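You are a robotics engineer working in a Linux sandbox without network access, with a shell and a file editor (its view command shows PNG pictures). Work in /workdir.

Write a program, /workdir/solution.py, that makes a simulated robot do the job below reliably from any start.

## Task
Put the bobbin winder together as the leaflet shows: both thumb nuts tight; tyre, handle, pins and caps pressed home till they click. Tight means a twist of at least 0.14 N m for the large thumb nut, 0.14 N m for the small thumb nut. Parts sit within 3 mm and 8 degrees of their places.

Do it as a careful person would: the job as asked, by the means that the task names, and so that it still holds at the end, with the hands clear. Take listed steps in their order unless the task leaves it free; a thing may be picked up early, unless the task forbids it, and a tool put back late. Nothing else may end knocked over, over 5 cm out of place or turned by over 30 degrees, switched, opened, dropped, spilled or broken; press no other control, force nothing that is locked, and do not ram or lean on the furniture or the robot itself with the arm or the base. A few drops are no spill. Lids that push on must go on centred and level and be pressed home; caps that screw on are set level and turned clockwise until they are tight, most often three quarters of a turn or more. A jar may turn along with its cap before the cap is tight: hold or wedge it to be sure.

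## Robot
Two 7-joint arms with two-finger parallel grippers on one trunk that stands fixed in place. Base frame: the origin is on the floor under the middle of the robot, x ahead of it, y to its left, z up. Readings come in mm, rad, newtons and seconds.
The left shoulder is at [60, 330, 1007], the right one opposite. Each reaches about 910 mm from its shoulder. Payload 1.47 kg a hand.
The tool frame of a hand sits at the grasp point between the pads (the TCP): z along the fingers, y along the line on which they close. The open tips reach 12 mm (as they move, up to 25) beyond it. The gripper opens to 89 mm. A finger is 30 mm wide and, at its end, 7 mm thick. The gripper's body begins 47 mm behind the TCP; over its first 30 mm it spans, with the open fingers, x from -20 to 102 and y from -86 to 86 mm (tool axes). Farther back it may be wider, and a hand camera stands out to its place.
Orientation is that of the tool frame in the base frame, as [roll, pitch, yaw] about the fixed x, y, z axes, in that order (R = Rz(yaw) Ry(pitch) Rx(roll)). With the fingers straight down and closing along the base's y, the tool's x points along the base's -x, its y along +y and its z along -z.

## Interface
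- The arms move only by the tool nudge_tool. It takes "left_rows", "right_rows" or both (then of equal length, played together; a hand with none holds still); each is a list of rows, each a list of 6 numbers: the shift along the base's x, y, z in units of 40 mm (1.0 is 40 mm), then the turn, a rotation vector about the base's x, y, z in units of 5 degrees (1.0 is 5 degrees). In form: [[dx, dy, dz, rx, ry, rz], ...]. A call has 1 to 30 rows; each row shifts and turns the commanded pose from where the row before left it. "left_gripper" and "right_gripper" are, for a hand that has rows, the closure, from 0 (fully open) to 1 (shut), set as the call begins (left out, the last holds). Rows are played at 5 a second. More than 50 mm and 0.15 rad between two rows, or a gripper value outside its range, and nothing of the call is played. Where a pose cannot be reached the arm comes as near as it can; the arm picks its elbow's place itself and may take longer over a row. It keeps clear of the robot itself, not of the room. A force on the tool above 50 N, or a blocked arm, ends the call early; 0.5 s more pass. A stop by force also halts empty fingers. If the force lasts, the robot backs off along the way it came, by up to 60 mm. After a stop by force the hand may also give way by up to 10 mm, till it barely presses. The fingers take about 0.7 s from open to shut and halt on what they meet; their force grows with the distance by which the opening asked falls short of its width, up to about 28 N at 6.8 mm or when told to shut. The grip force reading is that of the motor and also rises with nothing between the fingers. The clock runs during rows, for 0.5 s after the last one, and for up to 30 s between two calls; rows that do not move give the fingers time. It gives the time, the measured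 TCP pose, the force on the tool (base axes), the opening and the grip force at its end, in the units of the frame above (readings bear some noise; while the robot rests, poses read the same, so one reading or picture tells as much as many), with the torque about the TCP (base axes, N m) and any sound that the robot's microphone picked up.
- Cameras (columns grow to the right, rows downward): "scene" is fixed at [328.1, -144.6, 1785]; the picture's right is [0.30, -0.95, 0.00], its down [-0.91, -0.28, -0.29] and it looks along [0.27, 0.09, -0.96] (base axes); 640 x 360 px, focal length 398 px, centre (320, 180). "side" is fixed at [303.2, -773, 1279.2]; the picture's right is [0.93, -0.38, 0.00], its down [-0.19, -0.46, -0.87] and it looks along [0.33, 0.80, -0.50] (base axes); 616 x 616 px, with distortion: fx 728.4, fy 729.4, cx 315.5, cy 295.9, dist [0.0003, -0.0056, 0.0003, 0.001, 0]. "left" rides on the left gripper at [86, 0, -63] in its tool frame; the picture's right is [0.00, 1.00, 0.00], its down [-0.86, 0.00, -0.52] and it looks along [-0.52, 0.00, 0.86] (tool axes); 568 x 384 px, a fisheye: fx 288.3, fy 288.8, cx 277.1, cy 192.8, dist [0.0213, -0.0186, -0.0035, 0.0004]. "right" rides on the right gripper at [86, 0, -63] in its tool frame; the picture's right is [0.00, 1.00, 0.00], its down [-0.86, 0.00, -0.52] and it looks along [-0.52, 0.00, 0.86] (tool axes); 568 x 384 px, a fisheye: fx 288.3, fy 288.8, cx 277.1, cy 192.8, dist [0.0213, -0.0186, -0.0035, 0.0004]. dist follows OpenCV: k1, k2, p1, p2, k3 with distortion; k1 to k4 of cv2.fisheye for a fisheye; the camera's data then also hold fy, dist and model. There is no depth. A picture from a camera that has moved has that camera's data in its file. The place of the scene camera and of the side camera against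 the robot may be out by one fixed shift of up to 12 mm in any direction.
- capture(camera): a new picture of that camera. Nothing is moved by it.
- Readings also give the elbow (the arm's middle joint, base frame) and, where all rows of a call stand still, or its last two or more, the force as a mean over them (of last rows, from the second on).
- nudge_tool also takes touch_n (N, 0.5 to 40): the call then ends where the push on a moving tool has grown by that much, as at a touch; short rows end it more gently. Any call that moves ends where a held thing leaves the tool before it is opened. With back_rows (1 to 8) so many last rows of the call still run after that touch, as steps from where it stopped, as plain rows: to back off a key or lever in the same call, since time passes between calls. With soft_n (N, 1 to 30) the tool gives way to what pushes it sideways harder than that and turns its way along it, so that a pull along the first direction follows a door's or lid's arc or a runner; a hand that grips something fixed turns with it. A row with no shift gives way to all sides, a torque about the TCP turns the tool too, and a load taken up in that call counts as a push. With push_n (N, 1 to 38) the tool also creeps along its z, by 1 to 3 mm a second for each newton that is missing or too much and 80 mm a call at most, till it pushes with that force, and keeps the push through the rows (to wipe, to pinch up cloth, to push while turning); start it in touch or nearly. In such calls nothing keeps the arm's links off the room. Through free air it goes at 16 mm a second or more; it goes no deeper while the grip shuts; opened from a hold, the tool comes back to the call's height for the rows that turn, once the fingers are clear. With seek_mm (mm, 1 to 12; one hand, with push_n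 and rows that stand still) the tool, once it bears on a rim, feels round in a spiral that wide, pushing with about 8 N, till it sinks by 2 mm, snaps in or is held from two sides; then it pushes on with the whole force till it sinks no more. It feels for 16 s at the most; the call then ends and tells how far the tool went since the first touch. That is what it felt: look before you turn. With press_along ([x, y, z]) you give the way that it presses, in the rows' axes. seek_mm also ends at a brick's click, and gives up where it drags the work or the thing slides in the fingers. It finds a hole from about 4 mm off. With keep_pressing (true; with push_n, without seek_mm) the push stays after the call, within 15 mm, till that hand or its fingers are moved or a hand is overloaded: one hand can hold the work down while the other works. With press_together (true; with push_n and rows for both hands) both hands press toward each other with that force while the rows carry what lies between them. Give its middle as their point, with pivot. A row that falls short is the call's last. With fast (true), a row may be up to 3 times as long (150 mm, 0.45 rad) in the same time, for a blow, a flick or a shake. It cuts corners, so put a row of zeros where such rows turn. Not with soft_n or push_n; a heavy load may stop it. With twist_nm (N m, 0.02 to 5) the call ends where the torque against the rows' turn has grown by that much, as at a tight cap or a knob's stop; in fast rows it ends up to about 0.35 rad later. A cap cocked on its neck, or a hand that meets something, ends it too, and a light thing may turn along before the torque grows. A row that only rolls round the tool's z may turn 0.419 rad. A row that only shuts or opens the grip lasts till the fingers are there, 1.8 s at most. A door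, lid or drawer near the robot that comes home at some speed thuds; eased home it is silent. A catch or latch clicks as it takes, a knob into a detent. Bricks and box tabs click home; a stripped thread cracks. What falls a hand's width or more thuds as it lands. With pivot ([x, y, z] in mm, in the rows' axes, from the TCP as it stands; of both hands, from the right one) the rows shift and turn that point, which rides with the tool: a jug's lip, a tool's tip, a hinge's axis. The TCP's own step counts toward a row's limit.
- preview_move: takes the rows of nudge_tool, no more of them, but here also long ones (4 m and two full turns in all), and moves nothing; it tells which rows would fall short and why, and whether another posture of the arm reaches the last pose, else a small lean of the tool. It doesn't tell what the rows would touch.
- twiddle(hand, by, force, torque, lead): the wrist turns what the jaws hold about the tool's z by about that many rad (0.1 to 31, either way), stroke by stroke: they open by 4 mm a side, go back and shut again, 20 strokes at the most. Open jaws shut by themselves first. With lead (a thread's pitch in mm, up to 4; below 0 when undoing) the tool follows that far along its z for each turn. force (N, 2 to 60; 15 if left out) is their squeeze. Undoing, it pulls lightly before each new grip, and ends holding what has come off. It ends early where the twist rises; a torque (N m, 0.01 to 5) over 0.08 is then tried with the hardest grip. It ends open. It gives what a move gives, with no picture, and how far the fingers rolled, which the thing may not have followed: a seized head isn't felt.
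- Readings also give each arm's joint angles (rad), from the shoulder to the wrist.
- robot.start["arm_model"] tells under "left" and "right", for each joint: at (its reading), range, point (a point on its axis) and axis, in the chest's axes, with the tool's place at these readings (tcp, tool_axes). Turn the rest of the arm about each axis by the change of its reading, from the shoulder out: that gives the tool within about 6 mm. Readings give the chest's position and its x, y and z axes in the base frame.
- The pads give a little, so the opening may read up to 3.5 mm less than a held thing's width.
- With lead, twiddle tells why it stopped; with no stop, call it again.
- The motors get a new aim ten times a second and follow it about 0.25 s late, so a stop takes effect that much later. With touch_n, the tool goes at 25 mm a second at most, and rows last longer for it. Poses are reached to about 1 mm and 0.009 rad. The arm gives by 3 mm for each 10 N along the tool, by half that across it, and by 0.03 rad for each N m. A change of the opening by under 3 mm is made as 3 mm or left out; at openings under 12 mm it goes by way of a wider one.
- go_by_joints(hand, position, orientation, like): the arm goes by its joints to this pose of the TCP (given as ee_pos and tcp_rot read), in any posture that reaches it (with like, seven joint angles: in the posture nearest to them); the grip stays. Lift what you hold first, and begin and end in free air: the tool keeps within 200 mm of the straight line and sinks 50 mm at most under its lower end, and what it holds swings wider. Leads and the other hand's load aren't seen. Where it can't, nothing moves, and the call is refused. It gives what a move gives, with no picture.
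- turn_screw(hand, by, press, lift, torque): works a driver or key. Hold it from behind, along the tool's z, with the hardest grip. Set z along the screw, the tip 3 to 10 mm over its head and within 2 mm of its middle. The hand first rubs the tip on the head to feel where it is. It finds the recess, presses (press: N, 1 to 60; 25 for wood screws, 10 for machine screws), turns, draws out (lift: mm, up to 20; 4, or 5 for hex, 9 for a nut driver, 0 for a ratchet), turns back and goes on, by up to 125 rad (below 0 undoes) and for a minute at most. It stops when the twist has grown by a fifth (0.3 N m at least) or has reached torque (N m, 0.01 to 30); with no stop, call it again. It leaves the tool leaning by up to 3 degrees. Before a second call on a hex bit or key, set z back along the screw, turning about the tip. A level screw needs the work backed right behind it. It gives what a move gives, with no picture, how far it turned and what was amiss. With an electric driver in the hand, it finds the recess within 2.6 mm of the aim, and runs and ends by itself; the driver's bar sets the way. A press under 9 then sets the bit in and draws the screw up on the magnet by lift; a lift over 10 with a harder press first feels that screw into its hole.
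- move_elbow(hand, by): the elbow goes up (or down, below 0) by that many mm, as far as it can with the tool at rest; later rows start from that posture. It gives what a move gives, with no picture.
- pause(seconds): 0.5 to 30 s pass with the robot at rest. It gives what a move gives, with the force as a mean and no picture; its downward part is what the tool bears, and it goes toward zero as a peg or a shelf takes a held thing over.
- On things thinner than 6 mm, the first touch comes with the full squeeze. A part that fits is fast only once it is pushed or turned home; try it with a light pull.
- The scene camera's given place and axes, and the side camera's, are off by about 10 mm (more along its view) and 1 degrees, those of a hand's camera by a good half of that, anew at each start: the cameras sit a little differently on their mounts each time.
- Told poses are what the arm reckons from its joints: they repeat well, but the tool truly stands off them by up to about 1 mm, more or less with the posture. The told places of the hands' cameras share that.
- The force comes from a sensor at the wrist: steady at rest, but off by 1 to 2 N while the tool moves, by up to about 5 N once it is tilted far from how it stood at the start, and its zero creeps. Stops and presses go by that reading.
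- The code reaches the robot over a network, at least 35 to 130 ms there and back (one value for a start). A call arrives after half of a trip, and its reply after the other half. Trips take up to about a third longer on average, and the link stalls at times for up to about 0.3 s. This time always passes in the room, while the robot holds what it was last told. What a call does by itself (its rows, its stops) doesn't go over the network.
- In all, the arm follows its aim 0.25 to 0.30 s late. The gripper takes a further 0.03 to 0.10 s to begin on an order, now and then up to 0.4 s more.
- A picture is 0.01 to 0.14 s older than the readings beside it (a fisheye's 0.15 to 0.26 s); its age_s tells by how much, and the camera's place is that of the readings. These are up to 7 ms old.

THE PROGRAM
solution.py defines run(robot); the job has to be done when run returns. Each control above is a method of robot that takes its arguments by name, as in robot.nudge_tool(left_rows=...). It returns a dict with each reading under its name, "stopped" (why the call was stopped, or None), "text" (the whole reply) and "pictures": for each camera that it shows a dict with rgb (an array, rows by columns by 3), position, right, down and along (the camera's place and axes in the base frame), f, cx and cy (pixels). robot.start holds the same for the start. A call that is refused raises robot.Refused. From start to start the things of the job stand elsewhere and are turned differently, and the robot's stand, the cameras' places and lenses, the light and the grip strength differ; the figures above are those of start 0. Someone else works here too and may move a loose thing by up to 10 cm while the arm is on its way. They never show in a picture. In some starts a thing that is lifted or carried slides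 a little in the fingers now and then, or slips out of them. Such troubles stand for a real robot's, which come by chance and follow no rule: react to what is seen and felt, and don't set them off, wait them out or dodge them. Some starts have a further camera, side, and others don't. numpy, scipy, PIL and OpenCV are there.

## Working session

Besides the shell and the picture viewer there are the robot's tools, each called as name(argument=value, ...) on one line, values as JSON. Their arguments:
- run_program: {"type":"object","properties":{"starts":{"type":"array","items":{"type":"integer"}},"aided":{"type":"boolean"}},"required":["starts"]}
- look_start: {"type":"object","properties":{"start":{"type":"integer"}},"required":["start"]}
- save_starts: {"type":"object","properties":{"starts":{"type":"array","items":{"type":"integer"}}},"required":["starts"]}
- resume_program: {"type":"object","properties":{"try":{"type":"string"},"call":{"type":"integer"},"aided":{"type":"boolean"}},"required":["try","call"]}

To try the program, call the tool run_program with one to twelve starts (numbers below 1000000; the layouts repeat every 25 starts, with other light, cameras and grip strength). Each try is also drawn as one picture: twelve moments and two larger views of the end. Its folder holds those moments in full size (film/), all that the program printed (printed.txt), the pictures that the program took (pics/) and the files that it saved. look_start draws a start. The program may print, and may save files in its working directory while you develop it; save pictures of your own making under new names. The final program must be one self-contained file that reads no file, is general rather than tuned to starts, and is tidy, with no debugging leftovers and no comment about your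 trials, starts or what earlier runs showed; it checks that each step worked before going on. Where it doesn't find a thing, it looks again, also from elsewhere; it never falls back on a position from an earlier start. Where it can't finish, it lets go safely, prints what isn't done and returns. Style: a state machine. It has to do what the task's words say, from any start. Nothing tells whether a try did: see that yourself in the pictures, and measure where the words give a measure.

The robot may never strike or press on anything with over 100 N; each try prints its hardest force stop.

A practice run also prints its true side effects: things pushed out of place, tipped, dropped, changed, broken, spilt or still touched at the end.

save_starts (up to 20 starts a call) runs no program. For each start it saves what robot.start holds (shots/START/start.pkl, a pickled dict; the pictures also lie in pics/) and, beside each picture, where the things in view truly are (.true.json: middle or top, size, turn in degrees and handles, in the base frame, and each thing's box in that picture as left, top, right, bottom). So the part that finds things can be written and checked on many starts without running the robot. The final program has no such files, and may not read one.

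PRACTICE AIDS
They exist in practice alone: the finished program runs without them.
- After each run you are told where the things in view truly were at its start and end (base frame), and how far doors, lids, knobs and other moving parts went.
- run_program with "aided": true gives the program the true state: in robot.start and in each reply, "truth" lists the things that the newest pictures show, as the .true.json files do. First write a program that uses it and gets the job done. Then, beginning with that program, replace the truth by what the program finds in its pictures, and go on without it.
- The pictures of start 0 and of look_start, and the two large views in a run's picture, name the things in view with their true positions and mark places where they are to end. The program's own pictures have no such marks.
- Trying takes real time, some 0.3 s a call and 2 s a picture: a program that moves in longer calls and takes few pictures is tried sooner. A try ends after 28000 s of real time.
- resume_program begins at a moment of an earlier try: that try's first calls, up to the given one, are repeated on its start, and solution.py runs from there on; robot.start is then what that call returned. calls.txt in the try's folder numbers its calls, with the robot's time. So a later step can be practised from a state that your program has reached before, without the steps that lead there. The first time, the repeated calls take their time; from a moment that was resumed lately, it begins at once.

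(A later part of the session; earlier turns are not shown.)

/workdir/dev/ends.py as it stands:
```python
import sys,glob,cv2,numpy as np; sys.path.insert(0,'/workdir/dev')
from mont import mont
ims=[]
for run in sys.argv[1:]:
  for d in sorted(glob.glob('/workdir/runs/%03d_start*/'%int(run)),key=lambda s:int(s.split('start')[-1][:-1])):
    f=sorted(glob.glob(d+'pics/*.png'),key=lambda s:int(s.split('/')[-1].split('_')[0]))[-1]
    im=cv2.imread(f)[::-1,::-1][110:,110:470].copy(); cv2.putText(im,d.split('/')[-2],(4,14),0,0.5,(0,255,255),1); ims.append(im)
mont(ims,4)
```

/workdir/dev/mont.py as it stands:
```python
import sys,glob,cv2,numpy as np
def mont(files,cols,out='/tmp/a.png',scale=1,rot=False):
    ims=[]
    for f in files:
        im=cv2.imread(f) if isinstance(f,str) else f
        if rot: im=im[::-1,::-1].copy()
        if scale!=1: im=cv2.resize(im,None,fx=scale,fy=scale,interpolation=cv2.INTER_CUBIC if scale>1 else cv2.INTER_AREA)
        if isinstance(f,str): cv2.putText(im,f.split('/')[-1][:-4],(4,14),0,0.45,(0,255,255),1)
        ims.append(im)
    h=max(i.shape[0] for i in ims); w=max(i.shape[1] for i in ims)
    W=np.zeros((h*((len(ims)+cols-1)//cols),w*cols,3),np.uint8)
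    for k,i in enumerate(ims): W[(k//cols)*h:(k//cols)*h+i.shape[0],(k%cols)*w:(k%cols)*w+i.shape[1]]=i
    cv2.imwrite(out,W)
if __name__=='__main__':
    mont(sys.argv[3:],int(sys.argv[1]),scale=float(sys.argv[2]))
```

run_program(starts=[150,151,152,153,154,155,156,157,158,159,160,161])

```text
start 150: the program ran to its end; ended at 2183 s after 1587 calls; force stops 0; side effects: none; picture: runs/073_start150/film.png
truly, at the start (base frame, mm): brass spacer middle [837.0, -165.0, 745.0], turned 104.0 degrees; brass spacer middle [639.0, -25.0, 745.0], turned 78.0 degrees; bobbin spindle middle [713.0, -350.0, 761.0], turned -34.0 degrees; brass bobbin middle [832.0, -23.0, 746.0], turned -97.0 degrees; drive wheel middle [619.0, -377.0, 753.0], turned -7.0 degrees; tension disc middle [607.0, 302.0, 758.0], turned -94.0 degrees; tension disc middle [611.0, 362.0, 758.0], turned -94.0 degrees; tension spring middle [532.0, 410.0, 746.0], turned -57.0 degrees; felt pad middle [683.0, 312.0, 758.0], turned -94.0 degrees; cotton spool middle [782.0, 376.0, 769.0], turned -94.0 degrees; rubber tyre middle [728.0, -62.0, 751.0], turned 151.0 degrees; bobbin cap middle [672.0, -160.0, 755.0], turned -90.0 degrees; large thumb nut middle [566.0, -35.0, 747.0], turned -174.0 degrees; crank handle middle [590.0, 64.0, 749.0], turned 62.0 degrees; small thumb nut middle [723.0, 452.0, 754.0], turned -116.0 degrees; spool pin middle [751.0, 336.0, 756.0], turned 168.0 degrees
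truly, at the end (base frame, mm): brass spacer middle [737.0, 30.0, 761.0], turned 138.0 degrees; brass spacer middle [737.0, 91.0, 761.0], turned 79.0 degrees; bobbin spindle middle [736.0, 90.0, 787.0], turned -10.0 degrees; brass bobbin middle [737.0, 91.0, 793.0], turned -82.0 degrees; drive wheel middle [737.0, 30.0, 779.0], turned -92.0 degrees; tension disc middle [705.0, 148.0, 773.0], turned 84.0 degrees; tension disc middle [705.0, 148.0, 768.0], turned 169.0 degrees; tension spring middle [705.0, 147.0, 782.0], turned -154.0 degrees; felt pad middle [767.0, 182.0, 780.0], turned -139.0 degrees; cotton spool middle [766.0, 182.0, 803.0], turned -109.0 degrees; rubber tyre middle [736.0, 90.0, 773.0], turned 167.0 degrees; bobbin cap middle [736.0, 90.0, 808.0], turned -75.0 degrees; large thumb nut middle [737.0, 30.0, 798.0], turned -164.0 degrees; crank handle middle [736.0, -3.0, 796.0], turned -105.0 degrees; small thumb nut middle [705.0, 148.0, 794.0], turned 158.0 degrees; spool pin middle [766.0, 182.0, 795.0], turned 61.0 degrees
Fitted: spacer
Fitted: spacer
Fitted: bobbin spindle
Fitted: rubber tyre
Fitted: drive wheel
Fitted: large thumb nut
Fitted: crank handle
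Fitted: tension disc
Fitted: tension disc
Fitted: tension spring
Fitted: small thumb nut
Fitted: spool pin
Fitted: thread guide
Fitted: felt pad
Fitted: cotton spool
Fitted: brass bobbin
Fitted: bobbin cap
Fitted: spool cap
The bobbin winder is put together.

start 151: the program ran to its end; ended at 2080 s after 1490 calls; force stops 0; side effects: none; picture: runs/073_start151/film.png
truly, at the start (base frame, mm): brass spacer middle [760.0, -270.0, 753.0], turned 30.0 degrees; brass spacer middle [775.0, -224.0, 753.0], turned 119.0 degrees; bobbin spindle middle [589.0, 28.0, 761.0], turned 120.0 degrees; brass bobbin middle [624.0, -390.0, 754.0], turned -103.0 degrees; drive wheel middle [759.0, -408.0, 761.0], turned -166.0 degrees; tension disc middle [607.0, 179.0, 758.0], turned -92.0 degrees; tension disc middle [608.0, 239.0, 758.0], turned -92.0 degrees; tension spring middle [688.0, 337.0, 754.0], turned -14.0 degrees; felt pad middle [682.0, 192.0, 758.0], turned -91.0 degrees; cotton spool middle [779.0, 259.0, 769.0], turned -92.0 degrees; rubber tyre middle [627.0, -98.0, 744.0], turned 155.0 degrees; bobbin cap middle [668.0, -270.0, 755.0], turned -88.0 degrees; large thumb nut middle [570.0, -235.0, 755.0], turned 62.0 degrees; crank handle middle [811.0, -182.0, 756.0], turned -12.0 degrees; small thumb nut middle [736.0, 429.0, 746.0], turned 125.0 degrees; spool pin middle [728.0, 171.0, 756.0], turned 59.0 degrees
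truly, at the end (base frame, mm): brass spacer middle [737.0, -10.0, 761.0], turned 45.0 degrees; brass spacer middle [736.0, -69.0, 761.0], turned 148.0 degrees; bobbin spindle middle [736.0, -9.0, 787.0], turned 105.0 degrees; brass bobbin middle [736.0, -9.0, 793.0], turned -73.0 degrees; drive wheel middle [737.0, -69.0, 779.0], turned -91.0 degrees; tension disc middle [704.0, 49.0, 773.0], turned -109.0 degrees; tension disc middle [705.0, 48.0, 768.0], turned -143.0 degrees; tension spring middle [704.0, 48.0, 782.0], turned -60.0 degrees; felt pad middle [767.0, 83.0, 780.0], turned -98.0 degrees; cotton spool middle [766.0, 83.0, 803.0], turned -106.0 degrees; rubber tyre middle [736.0, -9.0, 773.0], turned 156.0 degrees; bobbin cap middle [736.0, -9.0, 808.0], turned -51.0 degrees; large thumb nut middle [737.0, -70.0, 797.0], turned 85.0 degrees; crank handle middle [736.0, -102.0, 796.0], turned 119.0 degrees; small thumb nut middle [704.0, 48.0, 794.0], turned 75.0 degrees; spool pin middle [766.0, 83.0, 795.0], turned 90.0 degrees
Fitted: spacer
Fitted: spacer
Fitted: bobbin spindle
Fitted: rubber tyre
Fitted: drive wheel
Fitted: large thumb nut
Fitted: crank handle
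Fitted: tension disc
Fitted: tension disc
Fitted: tension spring
Fitted: small thumb nut
Fitted: spool pin
Fitted: thread guide
Fitted: felt pad
Fitted: cotton spool
Fitted: brass bobbin
Fitted: bobbin cap
Fitted: spool cap
The bobbin winder is put together.

start 152: the program ran to its end; ended at 2273 s after 1626 calls; force stops 0; side effects: none; picture: runs/073_start152/film.png
truly, at the start (base frame, mm): brass spacer middle [640.0, -291.0, 753.0], turned -76.0 degrees; brass spacer middle [563.0, 43.0, 745.0], turned -168.0 degrees; bobbin spindle middle [587.0, -441.0, 749.0], turned 12.0 degrees; brass bobbin middle [532.0, -241.0, 746.0], turned 19.0 degrees; drive wheel middle [806.0, -366.0, 761.0], turned 87.0 degrees; tension disc middle [604.0, 189.0, 758.0], turned -91.0 degrees; tension disc middle [605.0, 249.0, 758.0], turned -91.0 degrees; tension spring middle [661.0, 472.0, 746.0], turned 168.0 degrees; felt pad middle [679.0, 204.0, 758.0], turned -91.0 degrees; cotton spool middle [775.0, 273.0, 769.0], turned -91.0 degrees; rubber tyre middle [682.0, -439.0, 744.0], turned -17.0 degrees; bobbin cap middle [672.0, -260.0, 755.0], turned -90.0 degrees; large thumb nut middle [720.0, -249.0, 755.0], turned 149.0 degrees; crank handle middle [816.0, 12.0, 748.0], turned 89.0 degrees; small thumb nut middle [768.0, 221.0, 754.0], turned 33.0 degrees; spool pin middle [529.0, 271.0, 748.0], turned -133.0 degrees
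truly, at the end (base frame, mm): brass spacer middle [737.0, -69.0, 761.0], turned -58.0 degrees; brass spacer middle [737.0, -9.0, 761.0], turned 169.0 degrees; bobbin spindle middle [736.0, -9.0, 787.0], turned 173.0 degrees; brass bobbin middle [736.0, -9.0, 793.0], turned 41.0 degrees; drive wheel middle [737.0, -69.0, 779.0], turned -92.0 degrees; tension disc middle [705.0, 48.0, 768.0], turned -113.0 degrees; tension disc middle [704.0, 49.0, 773.0], turned -99.0 degrees; tension spring middle [704.0, 49.0, 782.0], turned 121.0 degrees; felt pad middle [766.0, 82.0, 780.0], turned -105.0 degrees; cotton spool middle [766.0, 83.0, 803.0], turned -105.0 degrees; rubber tyre middle [736.0, -9.0, 773.0], turned -2.0 degrees; bobbin cap middle [736.0, -9.0, 808.0], turned -68.0 degrees; large thumb nut middle [737.0, -70.0, 798.0], turned 174.0 degrees; crank handle middle [735.0, -102.0, 796.0], turned -121.0 degrees; small thumb nut middle [705.0, 48.0, 794.0], turned 83.0 degrees; spool pin middle [767.0, 82.0, 795.0], turned 158.0 degrees
Fitted: spacer
Fitted: spacer
Setback in SET_DOWN: the bobbin spindle slipped out of the fingers
Fitted: bobbin spindle
Fitted: rubber tyre
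Fitted: drive wheel
Fitted: large thumb nut
Fitted: crank handle
Fitted: tension disc
Fitted: tension disc
Fitted: tension spring
Fitted: small thumb nut
Fitted: spool pin
Fitted: thread guide
Fitted: felt pad
Fitted: cotton spool
Fitted: brass bobbin
Fitted: bobbin cap
Fitted: spool cap
The bobbin winder is put together.

start 153: the program ran to its end; ended at 2251 s after 1627 calls; force stops 0; side effects: none; picture: runs/073_start153/film.png
truly, at the start (base frame, mm): brass spacer middle [613.0, -12.0, 745.0], turned 63.0 degrees; brass spacer middle [830.0, 112.0, 745.0], turned 41.0 degrees; bobbin spindle middle [623.0, 108.0, 761.0], turned -121.0 degrees; brass bobbin middle [595.0, -350.0, 746.0], turned 106.0 degrees; drive wheel middle [720.0, -304.0, 761.0], turned -159.0 degrees; tension disc middle [597.0, 289.0, 758.0], turned -88.0 degrees; tension disc middle [596.0, 349.0, 758.0], turned -88.0 degrees; tension spring middle [747.0, 322.0, 754.0], turned 114.0 degrees; felt pad middle [672.0, 306.0, 758.0], turned -88.0 degrees; cotton spool middle [765.0, 379.0, 769.0], turned -88.0 degrees; rubber tyre middle [522.0, -288.0, 744.0], turned -13.0 degrees; bobbin cap middle [672.0, -160.0, 755.0], turned -90.0 degrees; large thumb nut middle [679.0, -394.0, 747.0], turned -112.0 degrees; crank handle middle [609.0, 60.0, 748.0], turned -99.0 degrees; small thumb nut middle [634.0, 544.0, 746.0], turned -7.0 degrees; spool pin middle [781.0, 250.0, 751.0], turned -29.0 degrees
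truly, at the end (base frame, mm): brass spacer middle [736.0, 30.0, 761.0], turned 71.0 degrees; brass spacer middle [737.0, 90.0, 761.0], turned 33.0 degrees; bobbin spindle middle [736.0, 91.0, 787.0], turned -130.0 degrees; brass bobbin middle [737.0, 91.0, 793.0], turned 135.0 degrees; drive wheel middle [737.0, 31.0, 779.0], turned -91.0 degrees; tension disc middle [704.0, 148.0, 773.0], turned -156.0 degrees; tension disc middle [705.0, 148.0, 768.0], turned -157.0 degrees; tension spring middle [705.0, 147.0, 782.0], turned -130.0 degrees; felt pad middle [766.0, 182.0, 780.0], turned -104.0 degrees; cotton spool middle [766.0, 183.0, 803.0], turned -111.0 degrees; rubber tyre middle [736.0, 91.0, 773.0], turned 21.0 degrees; bobbin cap middle [736.0, 91.0, 808.0], turned -75.0 degrees; large thumb nut middle [737.0, 30.0, 798.0], turned -71.0 degrees; crank handle middle [736.0, -2.0, 796.0], turned -61.0 degrees; small thumb nut middle [705.0, 148.0, 794.0], turned -43.0 degrees; spool pin middle [767.0, 182.0, 795.0], turned 89.0 degrees
Fitted: spacer
Fitted: spacer
Fitted: bobbin spindle
Fitted: rubber tyre
Fitted: drive wheel
Fitted: large thumb nut
Fitted: crank handle
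Fitted: tension disc
Fitted: tension disc
Fitted: tension spring
Fitted: small thumb nut
Setback in PICK: the spool pin slipped out of the fingers
Fitted: spool pin
Fitted: thread guide
Fitted: felt pad
Fitted: cotton spool
Fitted: brass bobbin
Fitted: bobbin cap
Fitted: spool cap
The bobbin winder is put together.

start 154: the program ran to its end; ended at 2062 s after 1483 calls; force stops 0; side effects: none; picture: runs/073_start154/film.png
truly, at the start (base frame, mm): brass spacer middle [698.0, -404.0, 753.0], turned -134.0 degrees; brass spacer middle [525.0, -239.0, 745.0], turned 9.0 degrees; bobbin spindle middle [564.0, -132.0, 761.0], turned -35.0 degrees; brass bobbin middle [584.0, -469.0, 746.0], turned -96.0 degrees; drive wheel middle [803.0, -390.0, 761.0], turned 39.0 degrees; tension disc middle [602.0, 180.0, 758.0], turned -90.0 degrees; tension disc middle [602.0, 240.0, 758.0], turned -90.0 degrees; tension spring middle [532.0, 229.0, 746.0], turned 179.0 degrees; felt pad middle [677.0, 195.0, 758.0], turned -90.0 degrees; cotton spool middle [772.0, 265.0, 769.0], turned -90.0 degrees; rubber tyre middle [559.0, -389.0, 749.0], turned 59.0 degrees; bobbin cap middle [672.0, -260.0, 755.0], turned -90.0 degrees; large thumb nut middle [619.0, -261.0, 755.0], turned 143.0 degrees; crank handle middle [697.0, -202.0, 757.0], turned 128.0 degrees; small thumb nut middle [722.0, 190.0, 754.0], turned -62.0 degrees; spool pin middle [624.0, 457.0, 748.0], turned 9.0 degrees
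truly, at the end (base frame, mm): brass spacer middle [737.0, -69.0, 761.0], turned 164.0 degrees; brass spacer middle [737.0, -9.0, 761.0], turned 16.0 degrees; bobbin spindle middle [736.0, -9.0, 787.0], turned -27.0 degrees; brass bobbin middle [736.0, -9.0, 793.0], turned -50.0 degrees; drive wheel middle [737.0, -69.0, 779.0], turned -89.0 degrees; tension disc middle [705.0, 49.0, 768.0], turned -99.0 degrees; tension disc middle [705.0, 48.0, 773.0], turned 23.0 degrees; tension spring middle [705.0, 48.0, 782.0], turned 173.0 degrees; felt pad middle [767.0, 82.0, 780.0], turned -97.0 degrees; cotton spool middle [766.0, 82.0, 803.0], turned -113.0 degrees; rubber tyre middle [736.0, -9.0, 773.0], turned 132.0 degrees; bobbin cap middle [736.0, -9.0, 808.0], turned -76.0 degrees; large thumb nut middle [737.0, -70.0, 797.0], turned 160.0 degrees; crank handle middle [737.0, -102.0, 796.0], turned -96.0 degrees; small thumb nut middle [705.0, 48.0, 794.0], turned -72.0 degrees; spool pin middle [767.0, 83.0, 795.0], turned 91.0 degrees
Fitted: spacer
Fitted: spacer
Setback in VERIFY: the base was not seen where it had been
Fitted: bobbin spindle
Fitted: rubber tyre
Fitted: drive wheel
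Fitted: large thumb nut
Fitted: crank handle
Fitted: tension disc
Fitted: tension disc
Fitted: tension spring
Fitted: small thumb nut
Fitted: spool pin
Setback in VERIFY: the base was not seen where it had been
Setback in VERIFY: the base was not seen where it had been
Fitted: thread guide
Fitted: felt pad
Fitted: cotton spool
Fitted: brass bobbin
Fitted: bobbin cap
Fitted: spool cap
The bobbin winder is put together.

start 155: the program ran to its end; ended at 2238 s after 1620 calls; force stops 0; side effects: none; picture: runs/073_start155/film.png
truly, at the start (base frame, mm): brass spacer middle [547.0, -117.0, 745.0], turned 172.0 degrees; brass spacer middle [607.0, -64.0, 745.0], turned -110.0 degrees; bobbin spindle middle [817.0, -268.0, 769.0], turned 51.0 degrees; brass bobbin middle [725.0, -150.0, 750.0], turned -177.0 degrees; drive wheel middle [690.0, -374.0, 761.0], turned -180.0 degrees; tension disc middle [602.0, 180.0, 758.0], turned -90.0 degrees; tension disc middle [602.0, 240.0, 758.0], turned -90.0 degrees; tension spring middle [540.0, 16.0, 746.0], turned 156.0 degrees; felt pad middle [677.0, 195.0, 758.0], turned -90.0 degrees; cotton spool middle [772.0, 265.0, 769.0], turned -90.0 degrees; rubber tyre middle [624.0, -501.0, 744.0], turned 56.0 degrees; bobbin cap middle [672.0, -260.0, 755.0], turned -90.0 degrees; large thumb nut middle [616.0, -282.0, 755.0], turned 61.0 degrees; crank handle middle [527.0, -176.0, 748.0], turned 101.0 degrees; small thumb nut middle [836.0, 348.0, 749.0], turned -16.0 degrees; spool pin middle [811.0, 445.0, 748.0], turned -55.0 degrees
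truly, at the end (base frame, mm): brass spacer middle [737.0, -69.0, 761.0], turned 173.0 degrees; brass spacer middle [737.0, -9.0, 761.0], turned -50.0 degrees; bobbin spindle middle [737.0, -9.0, 787.0], turned 74.0 degrees; brass bobbin middle [737.0, -9.0, 793.0], turned 144.0 degrees; drive wheel middle [737.0, -69.0, 779.0], turned -89.0 degrees; tension disc middle [705.0, 48.0, 773.0], turned -108.0 degrees; tension disc middle [705.0, 48.0, 768.0], turned -112.0 degrees; tension spring middle [706.0, 48.0, 782.0], turned 149.0 degrees; felt pad middle [767.0, 83.0, 780.0], turned -97.0 degrees; cotton spool middle [767.0, 83.0, 803.0], turned -113.0 degrees; rubber tyre middle [737.0, -9.0, 773.0], turned 94.0 degrees; bobbin cap middle [737.0, -9.0, 808.0], turned -118.0 degrees; large thumb nut middle [737.0, -70.0, 798.0], turned 137.0 degrees; crank handle middle [737.0, -102.0, 796.0], turned 31.0 degrees; small thumb nut middle [705.0, 48.0, 794.0], turned -38.0 degrees; spool pin middle [766.0, 83.0, 795.0], turned 90.0 degrees
Setback in PICK: the fingers met something on their way to the spacer
Fitted: spacer
Fitted: spacer
Fitted: bobbin spindle
Fitted: rubber tyre
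Fitted: drive wheel
Fitted: large thumb nut
Fitted: crank handle
Fitted: tension disc
Fitted: tension disc
Fitted: tension spring
Fitted: small thumb nut
Fitted: spool pin
Fitted: thread guide
Fitted: felt pad
Fitted: cotton spool
Fitted: brass bobbin
Fitted: bobbin cap
Fitted: spool cap
The bobbin winder is put together.

start 156: the program ran to its end; ended at 2135 s after 1527 calls; force stops 0; side effects: none; picture: runs/073_start156/film.png
truly, at the start (base frame, mm): brass spacer middle [642.0, -225.0, 753.0], turned -70.0 degrees; brass spacer middle [630.0, -84.0, 745.0], turned 11.0 degrees; bobbin spindle middle [812.0, -171.0, 769.0], turned -128.0 degrees; brass bobbin middle [519.0, -251.0, 746.0], turned -41.0 degrees; drive wheel middle [682.0, -397.0, 761.0], turned 88.0 degrees; tension disc middle [591.0, 220.0, 758.0], turned -99.0 degrees; tension disc middle [600.0, 279.0, 758.0], turned -99.0 degrees; tension spring middle [600.0, 38.0, 746.0], turned 35.0 degrees; felt pad middle [667.0, 223.0, 758.0], turned -99.0 degrees; cotton spool middle [772.0, 278.0, 769.0], turned -99.0 degrees; rubber tyre middle [541.0, -120.0, 744.0], turned 132.0 degrees; bobbin cap middle [672.0, -260.0, 755.0], turned -90.0 degrees; large thumb nut middle [530.0, -327.0, 747.0], turned -151.0 degrees; crank handle middle [512.0, -42.0, 749.0], turned -148.0 degrees; small thumb nut middle [514.0, 403.0, 746.0], turned -68.0 degrees; spool pin middle [833.0, 402.0, 751.0], turned 139.0 degrees
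truly, at the end (base frame, mm): brass spacer middle [737.0, -70.0, 761.0], turned -36.0 degrees; brass spacer middle [736.0, -9.0, 761.0], turned 3.0 degrees; bobbin spindle middle [736.0, -10.0, 787.0], turned -120.0 degrees; brass bobbin middle [737.0, -9.0, 793.0], turned -26.0 degrees; drive wheel middle [737.0, -69.0, 779.0], turned -90.0 degrees; tension disc middle [705.0, 48.0, 773.0], turned -106.0 degrees; tension disc middle [705.0, 49.0, 768.0], turned 13.0 degrees; tension spring middle [706.0, 49.0, 782.0], turned 36.0 degrees; felt pad middle [766.0, 82.0, 780.0], turned -114.0 degrees; cotton spool middle [767.0, 83.0, 803.0], turned -117.0 degrees; rubber tyre middle [736.0, -10.0, 773.0], turned 116.0 degrees; bobbin cap middle [736.0, -10.0, 808.0], turned -142.0 degrees; large thumb nut middle [737.0, -70.0, 798.0], turned -127.0 degrees; crank handle middle [737.0, -102.0, 796.0], turned 23.0 degrees; small thumb nut middle [705.0, 48.0, 794.0], turned -111.0 degrees; spool pin middle [766.0, 83.0, 795.0], turned 112.0 degrees
Fitted: spacer
Fitted: spacer
Fitted: bobbin spindle
Fitted: rubber tyre
Fitted: drive wheel
Fitted: large thumb nut
Fitted: crank handle
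Fitted: tension disc
Fitted: tension disc
Fitted: tension spring
Fitted: small thumb nut
Fitted: spool pin
Fitted: thread guide
Fitted: felt pad
Fitted: cotton spool
Fitted: brass bobbin
Fitted: bobbin cap
Fitted: spool cap
The bobbin winder is put together.

start 157: the program ran to its end; ended at 2021 s after 1501 calls; force stops 0; side effects: none; picture: runs/073_start157/film.png
truly, at the start (base frame, mm): brass spacer middle [556.0, -286.0, 749.0], turned 98.0 degrees; brass spacer middle [595.0, 93.0, 745.0], turned 100.0 degrees; bobbin spindle middle [716.0, -194.0, 769.0], turned -26.0 degrees; brass bobbin middle [656.0, -311.0, 754.0], turned -99.0 degrees; drive wheel middle [806.0, -367.0, 761.0], turned 153.0 degrees; tension disc middle [618.0, 182.0, 758.0], turned -86.0 degrees; tension disc middle [613.0, 242.0, 758.0], turned -86.0 degrees; tension spring middle [740.0, 324.0, 754.0], turned 16.0 degrees; felt pad middle [692.0, 203.0, 758.0], turned -86.0 degrees; cotton spool middle [781.0, 280.0, 769.0], turned -86.0 degrees; rubber tyre middle [586.0, -92.0, 744.0], turned -153.0 degrees; bobbin cap middle [672.0, -260.0, 755.0], turned -90.0 degrees; large thumb nut middle [617.0, -205.0, 755.0], turned 68.0 degrees; crank handle middle [643.0, -80.0, 748.0], turned -161.0 degrees; small thumb nut middle [758.0, 408.0, 749.0], turned 40.0 degrees; spool pin middle [593.0, 371.0, 754.0], turned 32.0 degrees
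truly, at the end (base frame, mm): brass spacer middle [737.0, -69.0, 761.0], turned -16.0 degrees; brass spacer middle [737.0, -9.0, 761.0], turned 79.0 degrees; bobbin spindle middle [737.0, -9.0, 787.0], turned -10.0 degrees; brass bobbin middle [737.0, -9.0, 793.0], turned -79.0 degrees; drive wheel middle [737.0, -69.0, 779.0], turned -89.0 degrees; tension disc middle [705.0, 48.0, 773.0], turned 34.0 degrees; tension disc middle [705.0, 49.0, 768.0], turned -103.0 degrees; tension spring middle [705.0, 48.0, 782.0], turned -7.0 degrees; felt pad middle [767.0, 83.0, 780.0], turned -93.0 degrees; cotton spool middle [766.0, 83.0, 803.0], turned -100.0 degrees; rubber tyre middle [737.0, -9.0, 773.0], turned -161.0 degrees; bobbin cap middle [737.0, -9.0, 808.0], turned -168.0 degrees; large thumb nut middle [737.0, -70.0, 798.0], turned 109.0 degrees; crank handle middle [737.0, -102.0, 796.0], turned -120.0 degrees; small thumb nut middle [705.0, 48.0, 794.0], turned -91.0 degrees; spool pin middle [767.0, 83.0, 795.0], turned 120.0 degrees
Fitted: spacer
Fitted: spacer
Fitted: bobbin spindle
Fitted: rubber tyre
Fitted: drive wheel
Fitted: large thumb nut
Fitted: crank handle
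Fitted: tension disc
Fitted: tension disc
Fitted: tension spring
Fitted: small thumb nut
Fitted: spool pin
Fitted: thread guide
Fitted: felt pad
Fitted: cotton spool
Fitted: brass bobbin
Fitted: bobbin cap
Fitted: spool cap
The bobbin winder is put together.

start 158: the program ran to its end; ended at 2049 s after 1462 calls; force stops 0; side effects: none; picture: runs/073_start158/film.png
truly, at the start (base frame, mm): brass spacer middle [632.0, -347.0, 753.0], turned 30.0 degrees; brass spacer middle [636.0, -169.0, 753.0], turned 37.0 degrees; bobbin spindle middle [502.0, -20.0, 761.0], turned 81.0 degrees; brass bobbin middle [524.0, -78.0, 746.0], turned -6.0 degrees; drive wheel middle [500.0, -325.0, 759.0], turned -134.0 degrees; tension disc middle [552.0, 230.0, 758.0], turned -90.0 degrees; tension disc middle [552.0, 290.0, 758.0], turned -90.0 degrees; tension spring middle [565.0, 384.0, 754.0], turned -84.0 degrees; felt pad middle [627.0, 245.0, 758.0], turned -90.0 degrees; cotton spool middle [722.0, 315.0, 769.0], turned -90.0 degrees; rubber tyre middle [806.0, -201.0, 744.0], turned -2.0 degrees; bobbin cap middle [622.0, -210.0, 755.0], turned -90.0 degrees; large thumb nut middle [535.0, -146.0, 755.0], turned -84.0 degrees; crank handle middle [740.0, -213.0, 756.0], turned -137.0 degrees; small thumb nut middle [686.0, 198.0, 754.0], turned -146.0 degrees; spool pin middle [846.0, 313.0, 748.0], turned -160.0 degrees
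truly, at the end (base frame, mm): brass spacer middle [686.0, -19.0, 761.0], turned 90.0 degrees; brass spacer middle [686.0, 41.0, 761.0], turned -53.0 degrees; bobbin spindle middle [686.0, 41.0, 787.0], turned 83.0 degrees; brass bobbin middle [686.0, 41.0, 793.0], turned 10.0 degrees; drive wheel middle [686.0, -19.0, 779.0], turned -89.0 degrees; tension disc middle [655.0, 98.0, 773.0], turned 164.0 degrees; tension disc middle [654.0, 99.0, 768.0], turned -172.0 degrees; tension spring middle [654.0, 97.0, 782.0], turned -152.0 degrees; felt pad middle [716.0, 132.0, 780.0], turned -83.0 degrees; cotton spool middle [716.0, 133.0, 803.0], turned -113.0 degrees; rubber tyre middle [686.0, 41.0, 773.0], turned 36.0 degrees; bobbin cap middle [686.0, 41.0, 808.0], turned -76.0 degrees; large thumb nut middle [686.0, -20.0, 798.0], turned -46.0 degrees; crank handle middle [687.0, -52.0, 796.0], turned -114.0 degrees; small thumb nut middle [654.0, 98.0, 794.0], turned -98.0 degrees; spool pin middle [716.0, 133.0, 795.0], turned 90.0 degrees
Fitted: spacer
Fitted: spacer
Fitted: bobbin spindle
Fitted: rubber tyre
Fitted: drive wheel
Fitted: large thumb nut
Fitted: crank handle
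Fitted: tension disc
Fitted: tension disc
Fitted: tension spring
Fitted: small thumb nut
Fitted: spool pin
Fitted: thread guide
Fitted: felt pad
Fitted: cotton spool
Fitted: brass bobbin
Fitted: bobbin cap
Fitted: spool cap
The bobbin winder is put together.

start 159: the program ran to its end; ended at 2667 s after 1865 calls; force stops 0; side effects: none; picture: runs/073_start159/film.png
truly, at the start (base frame, mm): brass spacer middle [681.0, -288.0, 753.0], turned -97.0 degrees; brass spacer middle [659.0, -327.0, 745.0], turned 76.0 degrees; bobbin spindle middle [539.0, -156.0, 761.0], turned -140.0 degrees; brass bobbin middle [840.0, -24.0, 746.0], turned -95.0 degrees; drive wheel middle [844.0, -205.0, 759.0], turned -121.0 degrees; tension disc middle [589.0, 282.0, 758.0], turned -94.0 degrees; tension disc middle [593.0, 342.0, 758.0], turned -94.0 degrees; tension spring middle [643.0, 518.0, 746.0], turned -153.0 degrees; felt pad middle [664.0, 292.0, 758.0], turned -94.0 degrees; cotton spool middle [764.0, 355.0, 769.0], turned -94.0 degrees; rubber tyre middle [722.0, -238.0, 752.0], turned -121.0 degrees; bobbin cap middle [672.0, -160.0, 755.0], turned -90.0 degrees; large thumb nut middle [558.0, -36.0, 747.0], turned -155.0 degrees; crank handle middle [715.0, -93.0, 756.0], turned -66.0 degrees; small thumb nut middle [796.0, 284.0, 754.0], turned 109.0 degrees; spool pin middle [708.0, 299.0, 756.0], turned -90.0 degrees
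truly, at the end (base frame, mm): brass spacer middle [737.0, 91.0, 761.0], turned -90.0 degrees; brass spacer middle [737.0, 31.0, 761.0], turned -3.0 degrees; bobbin spindle middle [736.0, 91.0, 787.0], turned -136.0 degrees; brass bobbin middle [736.0, 91.0, 793.0], turned -79.0 degrees; drive wheel middle [736.0, 31.0, 779.0], turned -91.0 degrees; tension disc middle [705.0, 148.0, 773.0], turned -74.0 degrees; tension disc middle [704.0, 148.0, 768.0], turned -101.0 degrees; tension spring middle [706.0, 149.0, 782.0], turned 138.0 degrees; felt pad middle [767.0, 183.0, 780.0], turned -109.0 degrees; cotton spool middle [766.0, 183.0, 803.0], turned -117.0 degrees; rubber tyre middle [736.0, 91.0, 773.0], turned -76.0 degrees; bobbin cap middle [736.0, 91.0, 808.0], turned -127.0 degrees; large thumb nut middle [736.0, 30.0, 797.0], turned -147.0 degrees; crank handle middle [736.0, -2.0, 796.0], turned 173.0 degrees; small thumb nut middle [704.0, 148.0, 794.0], turned 83.0 degrees; spool pin middle [766.0, 182.0, 795.0], turned 39.0 degrees
Fitted: spacer
Fitted: spacer
Fitted: bobbin spindle
Fitted: rubber tyre
Fitted: drive wheel
Fitted: large thumb nut
Fitted: crank handle
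Fitted: tension disc
Setback in FIT: the tension disc slipped out of the fingers
Setback in PICK: the fingers did not get hold of the tension disc
Setback in PICK: the fingers did not get hold of the tension disc
Setback in FIT: the tension disc slipped out of the fingers
Fitted: tension disc
Fitted: tension spring
Fitted: small thumb nut
Fitted: spool pin
Fitted: thread guide
Fitted: felt pad
Fitted: cotton spool
Fitted: brass bobbin
Fitted: bobbin cap
Fitted: spool cap
The bobbin winder is put together.

start 160: the program ran to its end; ended at 2148 s after 1517 calls; force stops 0; side effects: none; picture: runs/073_start160/film.png
truly, at the start (base frame, mm): brass spacer middle [625.0, 29.0, 745.0], turned 18.0 degrees; brass spacer middle [535.0, 44.0, 745.0], turned -27.0 degrees; bobbin spindle middle [565.0, -177.0, 761.0], turned 48.0 degrees; brass bobbin middle [587.0, -519.0, 746.0], turned -142.0 degrees; drive wheel middle [755.0, -452.0, 761.0], turned -71.0 degrees; tension disc middle [602.0, 130.0, 758.0], turned -90.0 degrees; tension disc middle [602.0, 190.0, 758.0], turned -90.0 degrees; tension spring middle [532.0, 157.0, 746.0], turned -176.0 degrees; felt pad middle [677.0, 145.0, 758.0], turned -90.0 degrees; cotton spool middle [772.0, 215.0, 769.0], turned -90.0 degrees; rubber tyre middle [560.0, -341.0, 750.0], turned -108.0 degrees; bobbin cap middle [672.0, -310.0, 755.0], turned -90.0 degrees; large thumb nut middle [509.0, -183.0, 747.0], turned -134.0 degrees; crank handle middle [543.0, -251.0, 748.0], turned -85.0 degrees; small thumb nut middle [685.0, 413.0, 746.0], turned -82.0 degrees; spool pin middle [579.0, -86.0, 748.0], turned -161.0 degrees
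truly, at the end (base frame, mm): brass spacer middle [736.0, -59.0, 761.0], turned -5.0 degrees; brass spacer middle [736.0, -119.0, 761.0], turned -58.0 degrees; bobbin spindle middle [736.0, -59.0, 787.0], turned 46.0 degrees; brass bobbin middle [736.0, -59.0, 793.0], turned -105.0 degrees; drive wheel middle [736.0, -119.0, 779.0], turned -92.0 degrees; tension disc middle [704.0, -1.0, 773.0], turned -82.0 degrees; tension disc middle [704.0, -1.0, 768.0], turned 120.0 degrees; tension spring middle [704.0, -1.0, 782.0], turned 169.0 degrees; felt pad middle [766.0, 33.0, 780.0], turned -97.0 degrees; cotton spool middle [766.0, 33.0, 804.0], turned -105.0 degrees; rubber tyre middle [736.0, -59.0, 773.0], turned -65.0 degrees; bobbin cap middle [736.0, -59.0, 808.0], turned -83.0 degrees; large thumb nut middle [736.0, -120.0, 798.0], turned -115.0 degrees; crank handle middle [735.0, -152.0, 796.0], turned -14.0 degrees; small thumb nut middle [704.0, -2.0, 794.0], turned -126.0 degrees; spool pin middle [766.0, 33.0, 795.0], turned 120.0 degrees
Fitted: spacer
Fitted: spacer
Fitted: bobbin spindle
Fitted: rubber tyre
Fitted: drive wheel
Fitted: large thumb nut
Fitted: crank handle
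Fitted: tension disc
Fitted: tension disc
Fitted: tension spring
Fitted: small thumb nut
Fitted: spool pin
Fitted: thread guide
Fitted: felt pad
Fitted: cotton spool
Fitted: brass bobbin
Fitted: bobbin cap
Fitted: spool cap
The bobbin winder is put together.

start 161: the program ran to its end; ended at 2357 s after 1654 calls; force stops 0; side effects: none; picture: runs/073_start161/film.png
truly, at the start (base frame, mm): brass spacer middle [558.0, 18.0, 745.0], turned -83.0 degrees; brass spacer middle [591.0, 67.0, 745.0], turned 83.0 degrees; bobbin spindle middle [590.0, 199.0, 761.0], turned -124.0 degrees; brass bobbin middle [629.0, -318.0, 750.0], turned -1.0 degrees; drive wheel middle [829.0, -317.0, 760.0], turned 91.0 degrees; tension disc middle [608.0, 276.0, 758.0], turned -90.0 degrees; tension disc middle [608.0, 336.0, 758.0], turned -90.0 degrees; tension spring middle [648.0, 93.0, 746.0], turned 133.0 degrees; felt pad middle [683.0, 291.0, 758.0], turned -90.0 degrees; cotton spool middle [778.0, 361.0, 769.0], turned -90.0 degrees; rubber tyre middle [729.0, -290.0, 752.0], turned 175.0 degrees; bobbin cap middle [675.0, -169.0, 755.0], turned -94.0 degrees; large thumb nut middle [516.0, -308.0, 747.0], turned -174.0 degrees; crank handle middle [861.0, -207.0, 749.0], turned 144.0 degrees; small thumb nut middle [556.0, 565.0, 746.0], turned -95.0 degrees; spool pin middle [556.0, 302.0, 753.0], turned -113.0 degrees
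truly, at the end (base frame, mm): brass spacer middle [737.0, 90.0, 761.0], turned -76.0 degrees; brass spacer middle [737.0, 30.0, 761.0], turned 86.0 degrees; bobbin spindle middle [737.0, 91.0, 787.0], turned -137.0 degrees; brass bobbin middle [737.0, 91.0, 793.0], turned -176.0 degrees; drive wheel middle [737.0, 30.0, 779.0], turned -89.0 degrees; tension disc middle [705.0, 148.0, 773.0], turned -120.0 degrees; tension disc middle [705.0, 148.0, 768.0], turned -5.0 degrees; tension spring middle [705.0, 148.0, 782.0], turned 31.0 degrees; felt pad middle [766.0, 183.0, 780.0], turned -106.0 degrees; cotton spool middle [767.0, 183.0, 803.0], turned -120.0 degrees; rubber tyre middle [737.0, 91.0, 773.0], turned -153.0 degrees; bobbin cap middle [737.0, 91.0, 808.0], turned -176.0 degrees; large thumb nut middle [737.0, 30.0, 797.0], turned -151.0 degrees; crank handle middle [737.0, -3.0, 796.0], turned 96.0 degrees; small thumb nut middle [705.0, 148.0, 794.0], turned -165.0 degrees; spool pin middle [767.0, 182.0, 795.0], turned 83.0 degrees
Fitted: spacer
Fitted: spacer
Fitted: bobbin spindle
Fitted: rubber tyre
Fitted: drive wheel
Fitted: large thumb nut
Fitted: crank handle
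Fitted: tension disc
Fitted: tension disc
Setback in PICK: the tension spring is no longer there
Fitted: tension spring
Fitted: small thumb nut
Fitted: spool pin
Fitted: thread guide
Fitted: felt pad
Fitted: cotton spool
Fitted: brass bobbin
Fitted: bobbin cap
Fitted: spool cap
The bobbin winder is put together.
```

```bash
cd /workdir && python dev/ends.py 73 && cmp solution.py dev/final_c.py && echo same; grep -c "slipped" runs/073_*/printed.txt
```

```text
same
runs/073_start150/printed.txt:0
runs/073_start151/printed.txt:0
runs/073_start152/printed.txt:1
runs/073_start153/printed.txt:1
runs/073_start154/printed.txt:0
runs/073_start155/printed.txt:0
runs/073_start156/printed.txt:0
runs/073_start157/printed.txt:0
runs/073_start158/printed.txt:0
runs/073_start159/printed.txt:2
runs/073_start160/printed.txt:0
runs/073_start161/printed.txt:0
```

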